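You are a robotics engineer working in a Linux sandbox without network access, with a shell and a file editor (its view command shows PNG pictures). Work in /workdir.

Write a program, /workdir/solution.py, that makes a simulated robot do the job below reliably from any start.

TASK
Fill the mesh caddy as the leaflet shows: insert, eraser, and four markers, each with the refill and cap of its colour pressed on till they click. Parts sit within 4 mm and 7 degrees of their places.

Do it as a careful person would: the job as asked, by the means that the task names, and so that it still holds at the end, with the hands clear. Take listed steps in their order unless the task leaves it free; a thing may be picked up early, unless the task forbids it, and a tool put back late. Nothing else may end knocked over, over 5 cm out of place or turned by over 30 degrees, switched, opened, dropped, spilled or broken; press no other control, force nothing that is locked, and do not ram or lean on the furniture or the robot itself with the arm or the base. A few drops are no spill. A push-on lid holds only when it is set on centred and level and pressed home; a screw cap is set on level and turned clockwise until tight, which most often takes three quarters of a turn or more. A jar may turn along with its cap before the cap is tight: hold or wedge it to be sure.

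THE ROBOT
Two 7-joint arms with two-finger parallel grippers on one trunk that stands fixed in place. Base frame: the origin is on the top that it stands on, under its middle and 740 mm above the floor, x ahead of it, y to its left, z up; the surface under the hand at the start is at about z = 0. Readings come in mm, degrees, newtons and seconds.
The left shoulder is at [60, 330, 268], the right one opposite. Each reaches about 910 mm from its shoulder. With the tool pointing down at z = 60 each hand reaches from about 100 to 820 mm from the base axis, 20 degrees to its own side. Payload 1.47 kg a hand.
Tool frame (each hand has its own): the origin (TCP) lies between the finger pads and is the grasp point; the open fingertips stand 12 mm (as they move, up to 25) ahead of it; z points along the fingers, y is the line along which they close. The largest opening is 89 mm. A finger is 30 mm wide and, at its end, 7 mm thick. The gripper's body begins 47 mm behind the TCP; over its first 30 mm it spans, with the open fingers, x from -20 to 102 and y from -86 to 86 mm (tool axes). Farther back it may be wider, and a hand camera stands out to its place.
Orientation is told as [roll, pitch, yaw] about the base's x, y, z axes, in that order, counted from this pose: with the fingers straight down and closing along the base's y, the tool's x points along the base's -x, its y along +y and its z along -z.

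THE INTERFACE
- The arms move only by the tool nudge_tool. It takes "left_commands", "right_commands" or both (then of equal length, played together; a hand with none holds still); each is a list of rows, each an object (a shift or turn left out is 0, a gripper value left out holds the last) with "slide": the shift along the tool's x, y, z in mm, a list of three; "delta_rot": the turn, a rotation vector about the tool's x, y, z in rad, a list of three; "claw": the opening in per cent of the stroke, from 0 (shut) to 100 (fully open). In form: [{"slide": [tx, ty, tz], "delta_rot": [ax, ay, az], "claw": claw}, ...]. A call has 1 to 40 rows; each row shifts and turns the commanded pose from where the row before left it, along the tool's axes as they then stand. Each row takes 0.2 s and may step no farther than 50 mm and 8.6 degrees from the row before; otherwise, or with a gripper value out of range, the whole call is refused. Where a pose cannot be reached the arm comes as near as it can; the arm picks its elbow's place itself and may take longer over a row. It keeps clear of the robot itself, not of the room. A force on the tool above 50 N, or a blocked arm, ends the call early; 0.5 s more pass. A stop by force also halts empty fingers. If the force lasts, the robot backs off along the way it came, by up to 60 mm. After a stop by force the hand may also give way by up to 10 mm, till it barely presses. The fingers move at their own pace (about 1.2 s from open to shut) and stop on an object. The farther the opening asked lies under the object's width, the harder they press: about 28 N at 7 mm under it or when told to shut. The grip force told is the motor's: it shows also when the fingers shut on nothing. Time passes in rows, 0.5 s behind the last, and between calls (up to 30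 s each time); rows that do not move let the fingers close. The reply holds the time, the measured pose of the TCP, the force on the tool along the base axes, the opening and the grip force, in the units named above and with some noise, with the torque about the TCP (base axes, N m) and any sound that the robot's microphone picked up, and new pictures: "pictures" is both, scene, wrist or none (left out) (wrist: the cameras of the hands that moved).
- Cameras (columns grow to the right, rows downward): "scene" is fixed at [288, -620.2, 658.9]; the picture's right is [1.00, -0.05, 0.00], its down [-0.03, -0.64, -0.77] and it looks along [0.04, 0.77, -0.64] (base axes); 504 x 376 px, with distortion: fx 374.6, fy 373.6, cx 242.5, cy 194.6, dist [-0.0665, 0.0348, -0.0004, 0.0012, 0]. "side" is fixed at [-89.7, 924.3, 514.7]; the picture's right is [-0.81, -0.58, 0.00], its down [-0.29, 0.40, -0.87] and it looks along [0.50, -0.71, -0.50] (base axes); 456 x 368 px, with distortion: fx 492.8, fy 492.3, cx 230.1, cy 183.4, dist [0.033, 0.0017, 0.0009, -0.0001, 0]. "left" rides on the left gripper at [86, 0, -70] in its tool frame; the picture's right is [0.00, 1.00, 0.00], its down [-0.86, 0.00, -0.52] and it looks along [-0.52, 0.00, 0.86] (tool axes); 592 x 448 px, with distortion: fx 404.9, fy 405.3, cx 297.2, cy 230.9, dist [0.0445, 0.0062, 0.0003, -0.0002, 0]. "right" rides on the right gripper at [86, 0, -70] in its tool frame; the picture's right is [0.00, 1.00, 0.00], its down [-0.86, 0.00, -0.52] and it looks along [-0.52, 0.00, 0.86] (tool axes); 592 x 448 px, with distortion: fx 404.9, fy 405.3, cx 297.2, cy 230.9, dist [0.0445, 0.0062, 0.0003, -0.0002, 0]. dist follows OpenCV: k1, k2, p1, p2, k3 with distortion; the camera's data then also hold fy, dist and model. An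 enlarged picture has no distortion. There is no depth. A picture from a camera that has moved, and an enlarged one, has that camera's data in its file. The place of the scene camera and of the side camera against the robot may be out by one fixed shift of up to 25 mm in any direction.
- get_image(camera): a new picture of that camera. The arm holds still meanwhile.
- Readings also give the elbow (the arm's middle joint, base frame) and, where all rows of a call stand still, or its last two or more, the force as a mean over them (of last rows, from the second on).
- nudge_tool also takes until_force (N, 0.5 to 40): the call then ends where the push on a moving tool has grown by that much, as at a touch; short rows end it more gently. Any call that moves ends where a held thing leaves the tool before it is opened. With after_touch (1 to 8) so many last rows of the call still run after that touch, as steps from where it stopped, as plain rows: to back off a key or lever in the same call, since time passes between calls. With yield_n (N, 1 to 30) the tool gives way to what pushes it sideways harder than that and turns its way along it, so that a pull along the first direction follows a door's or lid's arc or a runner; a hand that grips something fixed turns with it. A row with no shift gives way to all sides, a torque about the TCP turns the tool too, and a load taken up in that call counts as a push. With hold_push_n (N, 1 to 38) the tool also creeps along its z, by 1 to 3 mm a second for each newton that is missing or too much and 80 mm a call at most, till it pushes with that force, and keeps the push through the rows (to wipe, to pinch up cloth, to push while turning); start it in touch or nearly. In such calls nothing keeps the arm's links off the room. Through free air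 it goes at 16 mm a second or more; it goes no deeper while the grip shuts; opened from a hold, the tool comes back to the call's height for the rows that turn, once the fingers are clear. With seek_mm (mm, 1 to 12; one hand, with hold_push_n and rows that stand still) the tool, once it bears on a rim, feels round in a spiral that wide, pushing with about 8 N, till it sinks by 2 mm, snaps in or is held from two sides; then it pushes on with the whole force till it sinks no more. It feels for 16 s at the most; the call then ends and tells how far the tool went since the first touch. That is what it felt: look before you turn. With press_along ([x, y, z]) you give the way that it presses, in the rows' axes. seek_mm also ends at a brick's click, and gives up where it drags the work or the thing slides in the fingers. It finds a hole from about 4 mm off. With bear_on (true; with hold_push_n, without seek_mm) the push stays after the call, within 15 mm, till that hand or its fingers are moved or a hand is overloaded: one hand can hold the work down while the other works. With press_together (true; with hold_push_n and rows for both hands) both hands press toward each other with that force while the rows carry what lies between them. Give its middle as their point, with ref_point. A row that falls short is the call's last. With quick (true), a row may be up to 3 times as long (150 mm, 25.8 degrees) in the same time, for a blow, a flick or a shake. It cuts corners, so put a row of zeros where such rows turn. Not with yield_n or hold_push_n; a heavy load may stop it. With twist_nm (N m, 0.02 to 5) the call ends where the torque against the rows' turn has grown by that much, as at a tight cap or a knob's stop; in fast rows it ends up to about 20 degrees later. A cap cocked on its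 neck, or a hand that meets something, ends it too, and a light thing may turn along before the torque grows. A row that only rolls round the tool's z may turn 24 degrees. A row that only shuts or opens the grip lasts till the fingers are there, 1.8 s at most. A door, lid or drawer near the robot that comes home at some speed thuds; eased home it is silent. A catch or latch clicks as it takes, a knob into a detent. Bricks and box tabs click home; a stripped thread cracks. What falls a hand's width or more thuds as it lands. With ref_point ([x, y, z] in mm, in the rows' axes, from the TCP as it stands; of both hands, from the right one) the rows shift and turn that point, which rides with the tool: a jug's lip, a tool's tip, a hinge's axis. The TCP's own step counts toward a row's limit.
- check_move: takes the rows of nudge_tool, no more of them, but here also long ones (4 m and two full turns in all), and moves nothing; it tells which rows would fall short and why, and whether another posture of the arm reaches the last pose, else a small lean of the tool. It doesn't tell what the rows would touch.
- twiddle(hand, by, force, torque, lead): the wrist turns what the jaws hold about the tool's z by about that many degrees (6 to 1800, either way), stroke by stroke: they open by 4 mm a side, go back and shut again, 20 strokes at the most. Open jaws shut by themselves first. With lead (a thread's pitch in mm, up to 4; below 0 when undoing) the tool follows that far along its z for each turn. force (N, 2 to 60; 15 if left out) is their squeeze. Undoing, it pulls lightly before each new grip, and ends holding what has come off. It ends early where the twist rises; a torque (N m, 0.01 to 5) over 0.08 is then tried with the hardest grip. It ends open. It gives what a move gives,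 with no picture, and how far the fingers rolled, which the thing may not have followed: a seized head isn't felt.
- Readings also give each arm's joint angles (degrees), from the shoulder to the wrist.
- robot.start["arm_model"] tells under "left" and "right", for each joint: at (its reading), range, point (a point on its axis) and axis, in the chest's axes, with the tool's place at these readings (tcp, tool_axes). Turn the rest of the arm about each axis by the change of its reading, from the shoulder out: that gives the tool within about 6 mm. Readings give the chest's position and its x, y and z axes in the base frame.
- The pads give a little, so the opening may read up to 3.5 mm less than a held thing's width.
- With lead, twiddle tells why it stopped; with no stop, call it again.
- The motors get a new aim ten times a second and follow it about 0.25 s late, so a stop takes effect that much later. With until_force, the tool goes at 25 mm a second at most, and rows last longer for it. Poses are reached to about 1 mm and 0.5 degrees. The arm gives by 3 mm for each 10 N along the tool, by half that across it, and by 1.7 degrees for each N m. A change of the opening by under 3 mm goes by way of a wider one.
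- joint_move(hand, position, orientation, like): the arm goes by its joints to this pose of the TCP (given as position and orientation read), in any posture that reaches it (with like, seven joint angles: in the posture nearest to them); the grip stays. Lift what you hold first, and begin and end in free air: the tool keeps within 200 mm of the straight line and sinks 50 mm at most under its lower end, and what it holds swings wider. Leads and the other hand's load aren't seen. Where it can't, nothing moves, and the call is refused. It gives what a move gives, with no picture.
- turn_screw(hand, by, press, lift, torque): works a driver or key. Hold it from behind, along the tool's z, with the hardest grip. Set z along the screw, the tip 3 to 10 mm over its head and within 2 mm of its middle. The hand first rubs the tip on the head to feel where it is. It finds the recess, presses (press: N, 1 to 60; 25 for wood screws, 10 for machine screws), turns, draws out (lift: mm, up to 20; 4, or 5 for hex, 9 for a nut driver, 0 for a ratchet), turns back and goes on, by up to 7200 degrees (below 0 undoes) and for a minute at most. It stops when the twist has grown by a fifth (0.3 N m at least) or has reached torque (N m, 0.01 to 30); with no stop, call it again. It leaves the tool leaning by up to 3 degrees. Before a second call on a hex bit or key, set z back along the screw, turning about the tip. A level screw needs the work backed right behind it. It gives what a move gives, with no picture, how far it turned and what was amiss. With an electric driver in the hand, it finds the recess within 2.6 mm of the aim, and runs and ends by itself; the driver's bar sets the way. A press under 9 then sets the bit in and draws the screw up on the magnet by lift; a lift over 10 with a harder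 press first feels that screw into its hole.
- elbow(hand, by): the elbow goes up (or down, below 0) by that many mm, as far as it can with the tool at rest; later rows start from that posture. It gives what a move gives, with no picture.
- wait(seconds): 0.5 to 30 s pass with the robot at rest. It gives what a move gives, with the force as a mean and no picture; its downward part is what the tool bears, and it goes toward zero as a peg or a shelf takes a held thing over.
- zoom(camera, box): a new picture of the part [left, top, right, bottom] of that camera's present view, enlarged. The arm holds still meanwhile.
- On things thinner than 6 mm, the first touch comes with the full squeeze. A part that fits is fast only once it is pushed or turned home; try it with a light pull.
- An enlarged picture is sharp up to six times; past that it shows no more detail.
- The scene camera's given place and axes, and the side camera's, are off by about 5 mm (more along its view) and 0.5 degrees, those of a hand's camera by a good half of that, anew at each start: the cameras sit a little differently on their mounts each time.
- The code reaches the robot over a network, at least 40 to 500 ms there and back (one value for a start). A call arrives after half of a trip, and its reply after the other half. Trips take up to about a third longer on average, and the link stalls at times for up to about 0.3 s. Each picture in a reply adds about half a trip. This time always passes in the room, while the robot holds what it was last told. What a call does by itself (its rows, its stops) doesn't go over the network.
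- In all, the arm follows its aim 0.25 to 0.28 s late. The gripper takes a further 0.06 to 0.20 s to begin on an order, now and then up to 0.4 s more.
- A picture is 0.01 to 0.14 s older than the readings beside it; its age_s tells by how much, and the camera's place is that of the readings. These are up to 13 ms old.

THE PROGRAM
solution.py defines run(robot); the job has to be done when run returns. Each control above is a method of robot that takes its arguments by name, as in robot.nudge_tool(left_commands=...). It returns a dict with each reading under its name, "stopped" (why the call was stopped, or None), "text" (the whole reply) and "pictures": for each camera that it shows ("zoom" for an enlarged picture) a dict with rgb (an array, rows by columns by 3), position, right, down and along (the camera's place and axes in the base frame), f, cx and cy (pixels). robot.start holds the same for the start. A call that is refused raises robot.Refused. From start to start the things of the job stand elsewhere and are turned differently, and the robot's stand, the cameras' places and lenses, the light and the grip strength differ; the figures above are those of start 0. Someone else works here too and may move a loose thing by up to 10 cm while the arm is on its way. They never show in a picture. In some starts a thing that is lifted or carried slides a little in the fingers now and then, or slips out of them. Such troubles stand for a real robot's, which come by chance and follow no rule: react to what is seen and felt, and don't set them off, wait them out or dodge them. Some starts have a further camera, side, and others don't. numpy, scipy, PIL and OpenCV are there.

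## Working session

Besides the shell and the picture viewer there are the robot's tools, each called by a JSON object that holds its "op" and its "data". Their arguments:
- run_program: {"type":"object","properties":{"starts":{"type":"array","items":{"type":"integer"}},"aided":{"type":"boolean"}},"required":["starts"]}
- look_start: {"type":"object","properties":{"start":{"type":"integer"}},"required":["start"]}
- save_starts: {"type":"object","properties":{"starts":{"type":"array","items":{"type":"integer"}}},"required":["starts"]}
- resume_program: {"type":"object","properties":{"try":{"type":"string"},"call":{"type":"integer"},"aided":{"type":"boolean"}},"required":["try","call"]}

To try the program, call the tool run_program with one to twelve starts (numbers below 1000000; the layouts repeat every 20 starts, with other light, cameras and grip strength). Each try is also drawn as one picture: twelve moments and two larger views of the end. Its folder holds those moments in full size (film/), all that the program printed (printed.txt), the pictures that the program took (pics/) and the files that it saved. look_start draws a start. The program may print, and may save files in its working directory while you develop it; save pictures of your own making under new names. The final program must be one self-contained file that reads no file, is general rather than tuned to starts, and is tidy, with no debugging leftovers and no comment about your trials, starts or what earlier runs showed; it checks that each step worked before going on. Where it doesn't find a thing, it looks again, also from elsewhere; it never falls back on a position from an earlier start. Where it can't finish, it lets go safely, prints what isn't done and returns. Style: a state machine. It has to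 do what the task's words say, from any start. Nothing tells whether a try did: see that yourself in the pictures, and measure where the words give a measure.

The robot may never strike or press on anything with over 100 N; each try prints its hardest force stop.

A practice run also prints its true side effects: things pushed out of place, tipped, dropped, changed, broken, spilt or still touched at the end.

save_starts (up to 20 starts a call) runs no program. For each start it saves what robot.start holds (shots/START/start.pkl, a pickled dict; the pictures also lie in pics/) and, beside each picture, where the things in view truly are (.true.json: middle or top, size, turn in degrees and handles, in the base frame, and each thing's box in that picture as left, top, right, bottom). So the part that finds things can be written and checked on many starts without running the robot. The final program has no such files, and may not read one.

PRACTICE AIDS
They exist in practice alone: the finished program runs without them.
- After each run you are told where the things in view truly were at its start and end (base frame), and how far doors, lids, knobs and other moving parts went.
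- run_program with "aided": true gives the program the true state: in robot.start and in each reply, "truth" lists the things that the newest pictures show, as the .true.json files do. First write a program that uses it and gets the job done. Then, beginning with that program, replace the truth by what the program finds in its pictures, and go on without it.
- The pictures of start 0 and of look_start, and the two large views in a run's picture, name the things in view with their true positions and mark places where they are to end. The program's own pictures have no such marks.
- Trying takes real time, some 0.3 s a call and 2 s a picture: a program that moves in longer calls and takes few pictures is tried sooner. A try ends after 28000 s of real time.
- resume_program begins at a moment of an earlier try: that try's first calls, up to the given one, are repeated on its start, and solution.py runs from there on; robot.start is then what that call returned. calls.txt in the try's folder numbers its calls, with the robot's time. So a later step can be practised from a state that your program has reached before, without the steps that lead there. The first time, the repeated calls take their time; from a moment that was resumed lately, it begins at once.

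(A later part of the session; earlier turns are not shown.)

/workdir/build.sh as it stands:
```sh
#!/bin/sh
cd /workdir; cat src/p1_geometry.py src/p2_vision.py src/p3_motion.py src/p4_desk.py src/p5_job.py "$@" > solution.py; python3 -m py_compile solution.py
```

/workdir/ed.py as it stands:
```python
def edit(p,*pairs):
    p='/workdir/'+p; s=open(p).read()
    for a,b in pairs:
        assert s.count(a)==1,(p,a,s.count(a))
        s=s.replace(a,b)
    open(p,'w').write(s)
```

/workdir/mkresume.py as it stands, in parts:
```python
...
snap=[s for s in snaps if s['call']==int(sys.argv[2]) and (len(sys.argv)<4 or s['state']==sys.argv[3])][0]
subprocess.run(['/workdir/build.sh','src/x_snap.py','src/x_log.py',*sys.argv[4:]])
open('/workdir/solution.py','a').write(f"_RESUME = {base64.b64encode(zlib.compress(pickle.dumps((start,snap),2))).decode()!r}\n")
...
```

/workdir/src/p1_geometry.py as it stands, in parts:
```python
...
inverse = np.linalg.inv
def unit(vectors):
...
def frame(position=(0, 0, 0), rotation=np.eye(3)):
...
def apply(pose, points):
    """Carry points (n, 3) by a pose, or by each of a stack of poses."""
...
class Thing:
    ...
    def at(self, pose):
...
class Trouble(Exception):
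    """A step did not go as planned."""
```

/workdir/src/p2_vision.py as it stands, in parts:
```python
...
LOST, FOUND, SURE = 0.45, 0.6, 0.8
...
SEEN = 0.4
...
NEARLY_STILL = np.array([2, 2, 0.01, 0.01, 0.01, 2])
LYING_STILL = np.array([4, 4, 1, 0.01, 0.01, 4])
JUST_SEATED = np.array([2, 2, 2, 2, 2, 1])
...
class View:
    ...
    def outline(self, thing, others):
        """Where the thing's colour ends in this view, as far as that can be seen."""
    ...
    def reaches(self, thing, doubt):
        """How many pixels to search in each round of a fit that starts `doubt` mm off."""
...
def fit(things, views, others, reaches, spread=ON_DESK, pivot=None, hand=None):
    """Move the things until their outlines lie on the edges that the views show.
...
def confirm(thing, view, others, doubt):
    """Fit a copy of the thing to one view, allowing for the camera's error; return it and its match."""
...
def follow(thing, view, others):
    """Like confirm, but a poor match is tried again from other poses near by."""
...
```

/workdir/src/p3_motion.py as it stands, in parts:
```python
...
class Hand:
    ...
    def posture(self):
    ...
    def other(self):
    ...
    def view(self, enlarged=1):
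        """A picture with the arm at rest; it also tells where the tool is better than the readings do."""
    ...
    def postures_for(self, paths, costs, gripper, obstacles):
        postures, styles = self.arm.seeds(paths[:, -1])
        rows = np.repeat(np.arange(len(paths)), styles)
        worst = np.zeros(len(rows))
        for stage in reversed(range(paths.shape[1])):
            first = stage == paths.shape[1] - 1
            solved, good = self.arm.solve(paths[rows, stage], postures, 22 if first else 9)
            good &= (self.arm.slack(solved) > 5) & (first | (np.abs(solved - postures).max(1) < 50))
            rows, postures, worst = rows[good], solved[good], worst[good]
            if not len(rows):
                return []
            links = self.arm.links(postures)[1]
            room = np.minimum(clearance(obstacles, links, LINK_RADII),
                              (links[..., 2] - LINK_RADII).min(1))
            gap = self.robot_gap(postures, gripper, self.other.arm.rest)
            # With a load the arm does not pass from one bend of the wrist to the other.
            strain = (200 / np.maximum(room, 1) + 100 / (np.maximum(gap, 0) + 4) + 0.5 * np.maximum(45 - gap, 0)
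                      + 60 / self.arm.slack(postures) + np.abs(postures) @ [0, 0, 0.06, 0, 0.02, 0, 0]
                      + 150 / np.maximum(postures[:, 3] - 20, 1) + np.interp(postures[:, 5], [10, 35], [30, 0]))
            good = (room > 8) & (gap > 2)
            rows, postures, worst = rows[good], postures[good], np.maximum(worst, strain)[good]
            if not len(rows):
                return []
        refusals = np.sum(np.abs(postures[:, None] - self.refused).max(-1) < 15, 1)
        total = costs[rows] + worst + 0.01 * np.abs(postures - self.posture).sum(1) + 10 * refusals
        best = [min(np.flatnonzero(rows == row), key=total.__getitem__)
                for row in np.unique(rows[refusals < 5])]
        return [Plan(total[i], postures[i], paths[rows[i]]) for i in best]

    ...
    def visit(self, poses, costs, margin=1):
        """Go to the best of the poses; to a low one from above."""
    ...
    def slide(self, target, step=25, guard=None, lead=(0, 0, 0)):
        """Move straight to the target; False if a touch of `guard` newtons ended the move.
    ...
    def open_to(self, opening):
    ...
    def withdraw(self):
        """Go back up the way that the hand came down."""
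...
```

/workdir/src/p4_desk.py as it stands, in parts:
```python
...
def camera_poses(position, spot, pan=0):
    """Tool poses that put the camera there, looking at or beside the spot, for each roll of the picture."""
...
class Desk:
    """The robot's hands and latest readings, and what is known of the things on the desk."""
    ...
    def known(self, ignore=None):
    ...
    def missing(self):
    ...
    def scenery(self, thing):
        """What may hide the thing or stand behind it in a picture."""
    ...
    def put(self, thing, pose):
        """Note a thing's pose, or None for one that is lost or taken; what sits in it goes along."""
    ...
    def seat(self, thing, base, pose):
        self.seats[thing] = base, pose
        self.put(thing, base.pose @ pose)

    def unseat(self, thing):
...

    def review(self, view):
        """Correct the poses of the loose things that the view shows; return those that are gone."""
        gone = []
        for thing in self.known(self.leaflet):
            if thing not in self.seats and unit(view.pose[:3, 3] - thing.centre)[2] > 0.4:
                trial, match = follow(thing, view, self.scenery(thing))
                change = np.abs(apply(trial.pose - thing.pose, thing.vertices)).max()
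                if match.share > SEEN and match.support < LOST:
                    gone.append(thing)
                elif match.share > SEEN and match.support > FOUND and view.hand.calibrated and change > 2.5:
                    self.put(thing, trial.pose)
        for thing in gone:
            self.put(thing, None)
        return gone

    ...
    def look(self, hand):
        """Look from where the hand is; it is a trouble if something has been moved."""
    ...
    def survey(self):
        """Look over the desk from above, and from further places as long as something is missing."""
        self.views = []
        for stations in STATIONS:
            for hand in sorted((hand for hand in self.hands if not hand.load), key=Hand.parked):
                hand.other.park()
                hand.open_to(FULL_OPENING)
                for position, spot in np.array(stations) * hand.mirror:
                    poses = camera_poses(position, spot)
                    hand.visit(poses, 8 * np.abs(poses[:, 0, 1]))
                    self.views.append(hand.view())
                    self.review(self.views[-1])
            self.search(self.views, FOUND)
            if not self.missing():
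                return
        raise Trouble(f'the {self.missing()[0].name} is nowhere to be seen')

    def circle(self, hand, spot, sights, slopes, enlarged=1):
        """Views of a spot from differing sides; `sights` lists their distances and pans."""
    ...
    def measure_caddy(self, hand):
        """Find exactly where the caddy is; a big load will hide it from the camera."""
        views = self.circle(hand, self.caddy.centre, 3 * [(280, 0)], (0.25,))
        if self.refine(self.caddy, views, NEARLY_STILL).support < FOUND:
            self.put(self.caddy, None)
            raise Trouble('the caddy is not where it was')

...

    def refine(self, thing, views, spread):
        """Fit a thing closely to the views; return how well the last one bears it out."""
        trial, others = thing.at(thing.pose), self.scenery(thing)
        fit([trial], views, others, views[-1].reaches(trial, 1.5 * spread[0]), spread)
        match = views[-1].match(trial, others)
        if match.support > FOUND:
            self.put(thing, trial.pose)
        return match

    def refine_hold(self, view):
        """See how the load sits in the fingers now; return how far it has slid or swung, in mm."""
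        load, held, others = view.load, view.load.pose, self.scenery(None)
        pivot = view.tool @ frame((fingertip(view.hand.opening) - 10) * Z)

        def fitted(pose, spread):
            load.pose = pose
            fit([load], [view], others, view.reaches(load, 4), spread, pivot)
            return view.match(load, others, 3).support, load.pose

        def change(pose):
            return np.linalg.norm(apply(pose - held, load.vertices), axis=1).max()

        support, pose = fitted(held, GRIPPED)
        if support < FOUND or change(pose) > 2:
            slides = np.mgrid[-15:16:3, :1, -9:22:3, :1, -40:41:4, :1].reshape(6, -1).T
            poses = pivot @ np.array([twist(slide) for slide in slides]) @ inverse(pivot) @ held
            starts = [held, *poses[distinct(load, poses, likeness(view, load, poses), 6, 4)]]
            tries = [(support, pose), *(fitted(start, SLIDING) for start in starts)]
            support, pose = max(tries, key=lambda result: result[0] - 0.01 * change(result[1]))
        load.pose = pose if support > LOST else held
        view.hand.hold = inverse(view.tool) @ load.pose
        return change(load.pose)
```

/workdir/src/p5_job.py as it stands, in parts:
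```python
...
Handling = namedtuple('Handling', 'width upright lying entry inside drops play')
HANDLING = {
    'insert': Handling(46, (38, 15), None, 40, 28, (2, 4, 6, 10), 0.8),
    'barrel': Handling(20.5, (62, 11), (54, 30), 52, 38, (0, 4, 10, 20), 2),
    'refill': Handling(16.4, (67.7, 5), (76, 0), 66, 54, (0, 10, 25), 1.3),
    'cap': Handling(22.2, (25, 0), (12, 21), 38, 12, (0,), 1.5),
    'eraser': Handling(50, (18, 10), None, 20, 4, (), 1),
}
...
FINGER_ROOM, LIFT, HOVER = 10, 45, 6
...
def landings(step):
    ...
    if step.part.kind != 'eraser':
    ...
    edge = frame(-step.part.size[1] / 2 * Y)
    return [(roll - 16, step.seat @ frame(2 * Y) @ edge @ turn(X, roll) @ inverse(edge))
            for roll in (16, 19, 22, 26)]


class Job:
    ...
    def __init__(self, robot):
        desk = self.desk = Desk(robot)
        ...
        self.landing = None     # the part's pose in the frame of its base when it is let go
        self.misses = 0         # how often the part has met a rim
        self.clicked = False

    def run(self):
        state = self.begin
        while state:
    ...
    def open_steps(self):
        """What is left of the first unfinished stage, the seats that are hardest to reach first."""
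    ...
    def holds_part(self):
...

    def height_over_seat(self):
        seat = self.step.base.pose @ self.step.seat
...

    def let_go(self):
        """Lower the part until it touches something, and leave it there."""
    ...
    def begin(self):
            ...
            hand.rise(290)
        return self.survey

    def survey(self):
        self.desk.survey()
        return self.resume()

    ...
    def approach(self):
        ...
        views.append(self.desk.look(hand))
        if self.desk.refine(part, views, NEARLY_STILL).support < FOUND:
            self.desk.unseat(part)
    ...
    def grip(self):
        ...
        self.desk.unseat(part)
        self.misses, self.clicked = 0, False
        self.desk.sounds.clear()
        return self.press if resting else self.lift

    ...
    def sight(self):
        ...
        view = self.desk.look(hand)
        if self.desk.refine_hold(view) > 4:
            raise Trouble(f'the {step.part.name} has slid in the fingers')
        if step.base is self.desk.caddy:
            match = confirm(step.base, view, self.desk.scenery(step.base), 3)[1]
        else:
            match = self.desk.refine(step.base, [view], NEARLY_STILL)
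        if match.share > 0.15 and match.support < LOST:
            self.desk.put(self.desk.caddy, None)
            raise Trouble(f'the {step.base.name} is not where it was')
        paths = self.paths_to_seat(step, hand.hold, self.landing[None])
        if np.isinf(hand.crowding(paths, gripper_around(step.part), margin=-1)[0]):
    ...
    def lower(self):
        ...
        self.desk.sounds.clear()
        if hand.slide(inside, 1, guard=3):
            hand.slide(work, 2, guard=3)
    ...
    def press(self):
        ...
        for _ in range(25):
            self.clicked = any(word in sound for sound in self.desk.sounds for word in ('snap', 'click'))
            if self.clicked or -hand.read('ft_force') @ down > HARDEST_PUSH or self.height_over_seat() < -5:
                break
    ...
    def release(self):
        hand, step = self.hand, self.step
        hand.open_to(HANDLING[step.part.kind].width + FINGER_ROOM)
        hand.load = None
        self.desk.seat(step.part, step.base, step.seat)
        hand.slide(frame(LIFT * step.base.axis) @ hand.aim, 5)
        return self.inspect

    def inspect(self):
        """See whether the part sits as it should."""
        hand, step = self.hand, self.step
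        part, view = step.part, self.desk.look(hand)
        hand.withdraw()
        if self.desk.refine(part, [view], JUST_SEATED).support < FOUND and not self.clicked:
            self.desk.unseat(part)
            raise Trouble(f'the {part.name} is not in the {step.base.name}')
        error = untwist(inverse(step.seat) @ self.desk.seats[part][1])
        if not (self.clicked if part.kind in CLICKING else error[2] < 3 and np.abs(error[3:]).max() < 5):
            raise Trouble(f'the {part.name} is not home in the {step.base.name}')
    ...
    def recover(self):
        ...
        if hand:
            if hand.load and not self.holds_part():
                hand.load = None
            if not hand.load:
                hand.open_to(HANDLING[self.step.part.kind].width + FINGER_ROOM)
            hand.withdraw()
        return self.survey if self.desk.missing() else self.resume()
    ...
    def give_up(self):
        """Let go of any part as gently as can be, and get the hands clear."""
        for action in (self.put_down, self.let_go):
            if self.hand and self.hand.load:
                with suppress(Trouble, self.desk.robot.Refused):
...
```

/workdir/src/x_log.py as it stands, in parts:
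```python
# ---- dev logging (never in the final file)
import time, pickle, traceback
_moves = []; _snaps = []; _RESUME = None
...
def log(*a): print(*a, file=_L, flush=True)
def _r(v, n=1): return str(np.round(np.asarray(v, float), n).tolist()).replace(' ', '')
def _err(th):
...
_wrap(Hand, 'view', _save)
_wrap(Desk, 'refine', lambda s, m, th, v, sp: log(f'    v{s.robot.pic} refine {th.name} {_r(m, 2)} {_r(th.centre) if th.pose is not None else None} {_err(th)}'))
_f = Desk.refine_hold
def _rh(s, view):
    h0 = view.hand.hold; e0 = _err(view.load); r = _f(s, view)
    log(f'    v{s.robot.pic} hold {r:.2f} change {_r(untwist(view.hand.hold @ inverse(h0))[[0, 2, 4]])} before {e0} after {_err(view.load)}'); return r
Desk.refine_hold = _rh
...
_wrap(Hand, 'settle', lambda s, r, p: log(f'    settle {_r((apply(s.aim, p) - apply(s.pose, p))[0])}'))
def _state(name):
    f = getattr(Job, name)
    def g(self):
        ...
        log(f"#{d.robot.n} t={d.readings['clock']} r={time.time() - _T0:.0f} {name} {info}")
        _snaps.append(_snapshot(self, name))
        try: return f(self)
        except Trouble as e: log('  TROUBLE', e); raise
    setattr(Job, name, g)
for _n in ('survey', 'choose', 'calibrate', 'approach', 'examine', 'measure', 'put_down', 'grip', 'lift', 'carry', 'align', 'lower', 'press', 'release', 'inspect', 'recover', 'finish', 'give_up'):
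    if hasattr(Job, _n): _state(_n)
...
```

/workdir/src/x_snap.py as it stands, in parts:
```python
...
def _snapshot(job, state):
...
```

```bash
cd /workdir && python3 - <<'E'
from ed import edit
edit('src/p3_motion.py',
("""            # With a load the arm does not pass from one bend of the wrist to the other.
""",""),
("+ np.interp(postures[:, 5], [10, 35], [30, 0]))","+ np.interp(bend * postures[:, 5], [10, 35], [30, 0]))"),
("""        worst = np.zeros(len(rows))
""","""        worst = np.zeros(len(rows))
        # With a load the arm does not pass from one bend of the wrist to the other.
        bend = -1 if self.load and self.posture[5] < 0 else 1
"""),
)
edit('src/p4_desk.py',
('''    def review(self, view):
        """Correct the poses of the loose things that the view shows; return those that are gone."""
        gone = []
        for thing in self.known(self.leaflet):
            if thing not in self.seats and unit(view.pose[:3, 3] - thing.centre)[2] > 0.4:
                trial, match = follow(thing, view, self.scenery(thing))
                change = np.abs(apply(trial.pose - thing.pose, thing.vertices)).max()
                if match.share > SEEN and match.support < LOST:
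                    gone.append(thing)
                elif match.share > SEEN and match.support > FOUND and view.hand.calibrated and change > 2.5:
                    self.put(thing, trial.pose)
        for thing in gone:
''','''    def absent(self, thing, view, seen=SEEN):
        """Whether the view ought to show the thing, or what sits in it, and does not."""
        expected = False
        for member in (thing, *(self.seats if thing is self.caddy else ())):
            match = confirm(member, view, self.scenery(member), 4 if view.hand.calibrated else 10)[1]
            if match.share > seen and match.support > LOST:
                return False
            expected |= match.share > seen
        return expected

    def review(self, view):
        """Correct the poses of the loose things that the view shows; return those that are gone."""
        gone = []
        for thing in self.known(self.leaflet):
            if thing not in self.seats and unit(view.pose[:3, 3] - thing.centre)[2] > 0.4:
                others = self.scenery(thing)
                trial, match = follow(thing, view, others)
                if match.share <= SEEN or match.support <= LOST:
                    gone += [thing] * self.absent(thing, view)
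                elif view.hand.calibrated and match.support > max(view.match(thing, others, 3).support + 0.2, FOUND):
                    self.put(thing, trial.pose)
        for thing in gone:
'''),
('''                    poses = camera_poses(position, spot)
                    hand.visit(poses, 8 * np.abs(poses[:, 0, 1]))
                    self.views.append(hand.view())
                    self.review(self.views[-1])
''','''                    poses = camera_poses(position, spot)
                    with suppress(Trouble):
                        hand.visit(poses, 8 * np.abs(poses[:, 0, 1]))
                        self.views.append(hand.view())
                        self.review(self.views[-1])
'''),
('''        if self.refine(self.caddy, views, NEARLY_STILL).support < FOUND:
''','''        shifts = np.mgrid[-2.5:3:2.5, -2.5:3:2.5, :1].reshape(3, -1).T
        if self.refine(self.caddy, views, NEARLY_STILL, shifts) < FOUND:
'''),
('''    def refine(self, thing, views, spread):
        """Fit a thing closely to the views; return how well the last one bears it out."""
        trial, others = thing.at(thing.pose), self.scenery(thing)
        fit([trial], views, others, views[-1].reaches(trial, 1.5 * spread[0]), spread)
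        match = views[-1].match(trial, others)
        if match.support > FOUND:
            self.put(thing, trial.pose)
        return match
''','''    def refine(self, thing, views, spread, shifts=np.zeros((1, 3))):
        """Fit a thing closely to the views, starting from each shift; return how well they bear it out."""
        others, tries = self.scenery(thing), []
        for shift in shifts:
            trial = thing.at(thing.pose @ frame(shift))
            fit([trial], views, others, views[-1].reaches(trial, 1.5 * spread[0]), spread)
            supports, shares = np.transpose([view.match(trial, others) for view in views])
            quality = supports @ shares / max(shares.sum(), 0.25) - 0.004 * np.linalg.norm(shift)
            tries.append((quality, trial.pose))
        quality, pose = max(tries, key=lambda result: result[0])
        if quality > FOUND:
            self.put(thing, pose)
        return quality
'''),
('''        """See how the load sits in the fingers now; return how far it has slid or swung, in mm."""''',
 '''        """See how the load sits in the fingers now: it may have slid or swung."""'''),
('''        view.hand.hold = inverse(view.tool) @ load.pose
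        return change(load.pose)
''','''        view.hand.hold = inverse(view.tool) @ load.pose
'''),
)
edit('src/p2_vision.py',
("""LYING_STILL =""","""SEATED = np.array([2, 2, 0.01, 0.01, 0.01, 0.2])
LYING_STILL ="""))
edit('src/p5_job.py',
("    'eraser': Handling(50, (18, 10), None, 20, 4, (), 1),","    'eraser': Handling(50, (18, 10), None, 20, 7, (), 1.5),"),
("step.seat @ frame(2 * Y) @ edge","step.seat @ frame(1.5 * Y) @ edge"),
("""        self.clicked = False

    def run""","""        self.clicked = False
        self.unchecked = False  # whether the part has left the fingers and not been seen since

    def run"""),
("""            return self.survey
        steps = self.open_steps()
""","""            return self.survey
        if self.unchecked:
            return self.inspect
        steps = self.open_steps()
"""),
("if self.desk.refine(part, views, NEARLY_STILL).support < FOUND:","if self.desk.refine(part, views, NEARLY_STILL) < FOUND:"),
("""        if self.desk.refine_hold(view) > 4:
            raise Trouble(f'the {step.part.name} has slid in the fingers')
        if step.base is self.desk.caddy:
            match = confirm(step.base, view, self.desk.scenery(step.base), 3)[1]
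        else:
            match = self.desk.refine(step.base, [view], NEARLY_STILL)
        if match.share > 0.15 and match.support < LOST:
            self.desk.put(self.desk.caddy, None)
            raise Trouble(f'the {step.base.name} is not where it was')
""","""        self.desk.refine_hold(view)
        if self.desk.absent(self.desk.caddy, view, seen=0.2):
            self.desk.put(self.desk.caddy, None)
            raise Trouble('the caddy is not where it was')
        if step.base is not self.desk.caddy:
            self.desk.refine(step.base, [view], SEATED)
"""),
("""        hand.open_to(HANDLING[step.part.kind].width + FINGER_ROOM)
        hand.load = None
        self.desk.seat(step.part, step.base, step.seat)
        hand.slide(frame(LIFT * step.base.axis) @ hand.aim, 5)
""","""        hand.open_to(HANDLING[step.part.kind].width + FINGER_ROOM)
        self.assume_seated()
        hand.slide(frame(LIFT * step.base.axis) @ hand.aim, 5)
"""),
("""        part, view = step.part, self.desk.look(hand)
        hand.withdraw()
        if self.desk.refine(part, [view], JUST_SEATED).support < FOUND and not self.clicked:
""","""        part = step.part
        views = [self.desk.look(hand)] if len(hand.path) else self.desk.circle(hand, part.centre, [(240, 0)], (0.6,))
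        hand.withdraw()
        self.unchecked = False
        if self.desk.refine(part, views, JUST_SEATED, np.outer((0, 5, 10), Z)) < FOUND and not self.clicked:
"""),
("""            if hand.load and not self.holds_part():
                hand.load = None
            if not hand.load:
                hand.open_to(HANDLING[self.step.part.kind].width + FINGER_ROOM)
""","""            if hand.load and not self.holds_part():
                self.assume_seated()
            if not hand.load and len(hand.path):
                hand.open_to(HANDLING[self.step.part.kind].width + FINGER_ROOM)
"""),
("""    def let_go(self):""","""    def assume_seated(self):
        \"\"\"A part that has left the fingers is first looked for in its seat.\"\"\"
        self.hand.load, self.unchecked = None, True
        self.desk.seat(*self.step)

    def let_go(self):"""),
("""        for action in (self.put_down, self.let_go):
""","""        self.desk.things = self.desk.known()
        for action in (self.put_down, self.let_go):
"""),
)
edit('src/p4_desk.py',
("        self.put(thing, base.pose @ pose)\n","        self.put(thing, None if base.pose is None else base.pose @ pose)\n"))
edit('src/x_log.py',
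("lambda s, m, th, v, sp: log(","lambda s, m, th, v, sp, *a: log("),
("refine {th.name} {_r(m, 2)}","refine {th.name} [{m:.2f},{v[-1].outline(th, s.scenery(th)).share if th.pose is not None else 0:.2f}]"),
("""r = _f(s, view)
""","""p0 = view.load.pose; _f(s, view); r = np.linalg.norm(apply(view.load.pose - p0, view.load.vertices), axis=1).max()
"""),
("{_err(view.load)}'); return r","{_err(view.load)}' + (' SLID' if r > 3 else ''))"),
("""def _state(name):""","""_put = Desk.put
def _lp(s, th, pose):
    if pose is not None and th.pose is not None and th not in s.seats and sys._getframe(1).f_code.co_name == 'review':
        e0 = _err(th); _put(s, th, pose); log(f'    v{s.robot.pic} review moved {th.name} {e0} -> {_err(th)}')
    else: _put(s, th, pose)
Desk.put = _lp
def _state(name):"""),
("import time, pickle, traceback","import sys, time, pickle, traceback"),
)
E
./build.sh src/x_snap.py src/x_log.py && echo ok
```

```text
ok
```

```bash
cd /workdir && python3 - <<'E'
from ed import edit
edit('src/p5_job.py',
("""        self.clicked = False
        self.unchecked""","""        self.unchecked"""),
("""        if self.unchecked:
            return self.inspect
""","""        if self.unchecked:
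            return self.revisit
"""),
("""    def height_over_seat(self):""","""    def clicked(self):
        return any(word in sound for sound in self.desk.sounds for word in ('snap', 'click'))

    def height_over_seat(self):"""),
("""        self.misses, self.clicked = 0, False
""","""        self.misses = 0
"""),
("""        self.desk.sounds.clear()
        if hand.slide(inside""","""        if hand.slide(inside"""),
("""            self.clicked = any(word in sound for sound in self.desk.sounds for word in ('snap', 'click'))
            if self.clicked or""","""            if self.clicked() or"""),
('''        """See whether the part sits as it should."""
        hand, step = self.hand, self.step
        part = step.part
        views = [self.desk.look(hand)] if len(hand.path) else self.desk.circle(hand, part.centre, [(240, 0)], (0.6,))
        hand.withdraw()
        self.unchecked = False
        if self.desk.refine(part, views, JUST_SEATED, np.outer((0, 5, 10), Z)) < FOUND and not self.clicked:
''','''        view = self.desk.look(self.hand)
        self.hand.withdraw()
        return self.judge([view])

    def revisit(self):
        return self.judge(self.desk.circle(self.hand, self.step.part.centre, 2 * [(240, 0)], (0.6,)))

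    def judge(self, views):
        """See whether the part sits as it should."""
        step, part = self.step, self.step.part
        self.unchecked = False
        if self.desk.refine(part, views, JUST_SEATED, np.outer((0, 5, 10), Z)) < FOUND and not self.clicked():
'''),
("(self.clicked if part.kind","(self.clicked() if part.kind"),
("        self.desk.things = self.desk.known()\n","        self.desk.things = [thing for thing in self.desk.things if thing not in self.desk.missing()]\n"),
)
edit('src/x_log.py',
("        _snaps.append(_snapshot(self, name))\n","        with suppress(ValueError): _snaps.append(_snapshot(self, name))\n"),
("'release', 'inspect',","'release', 'inspect', 'revisit',"))
E
./build.sh src/x_snap.py src/x_log.py && echo ok
```

```text
ok
```

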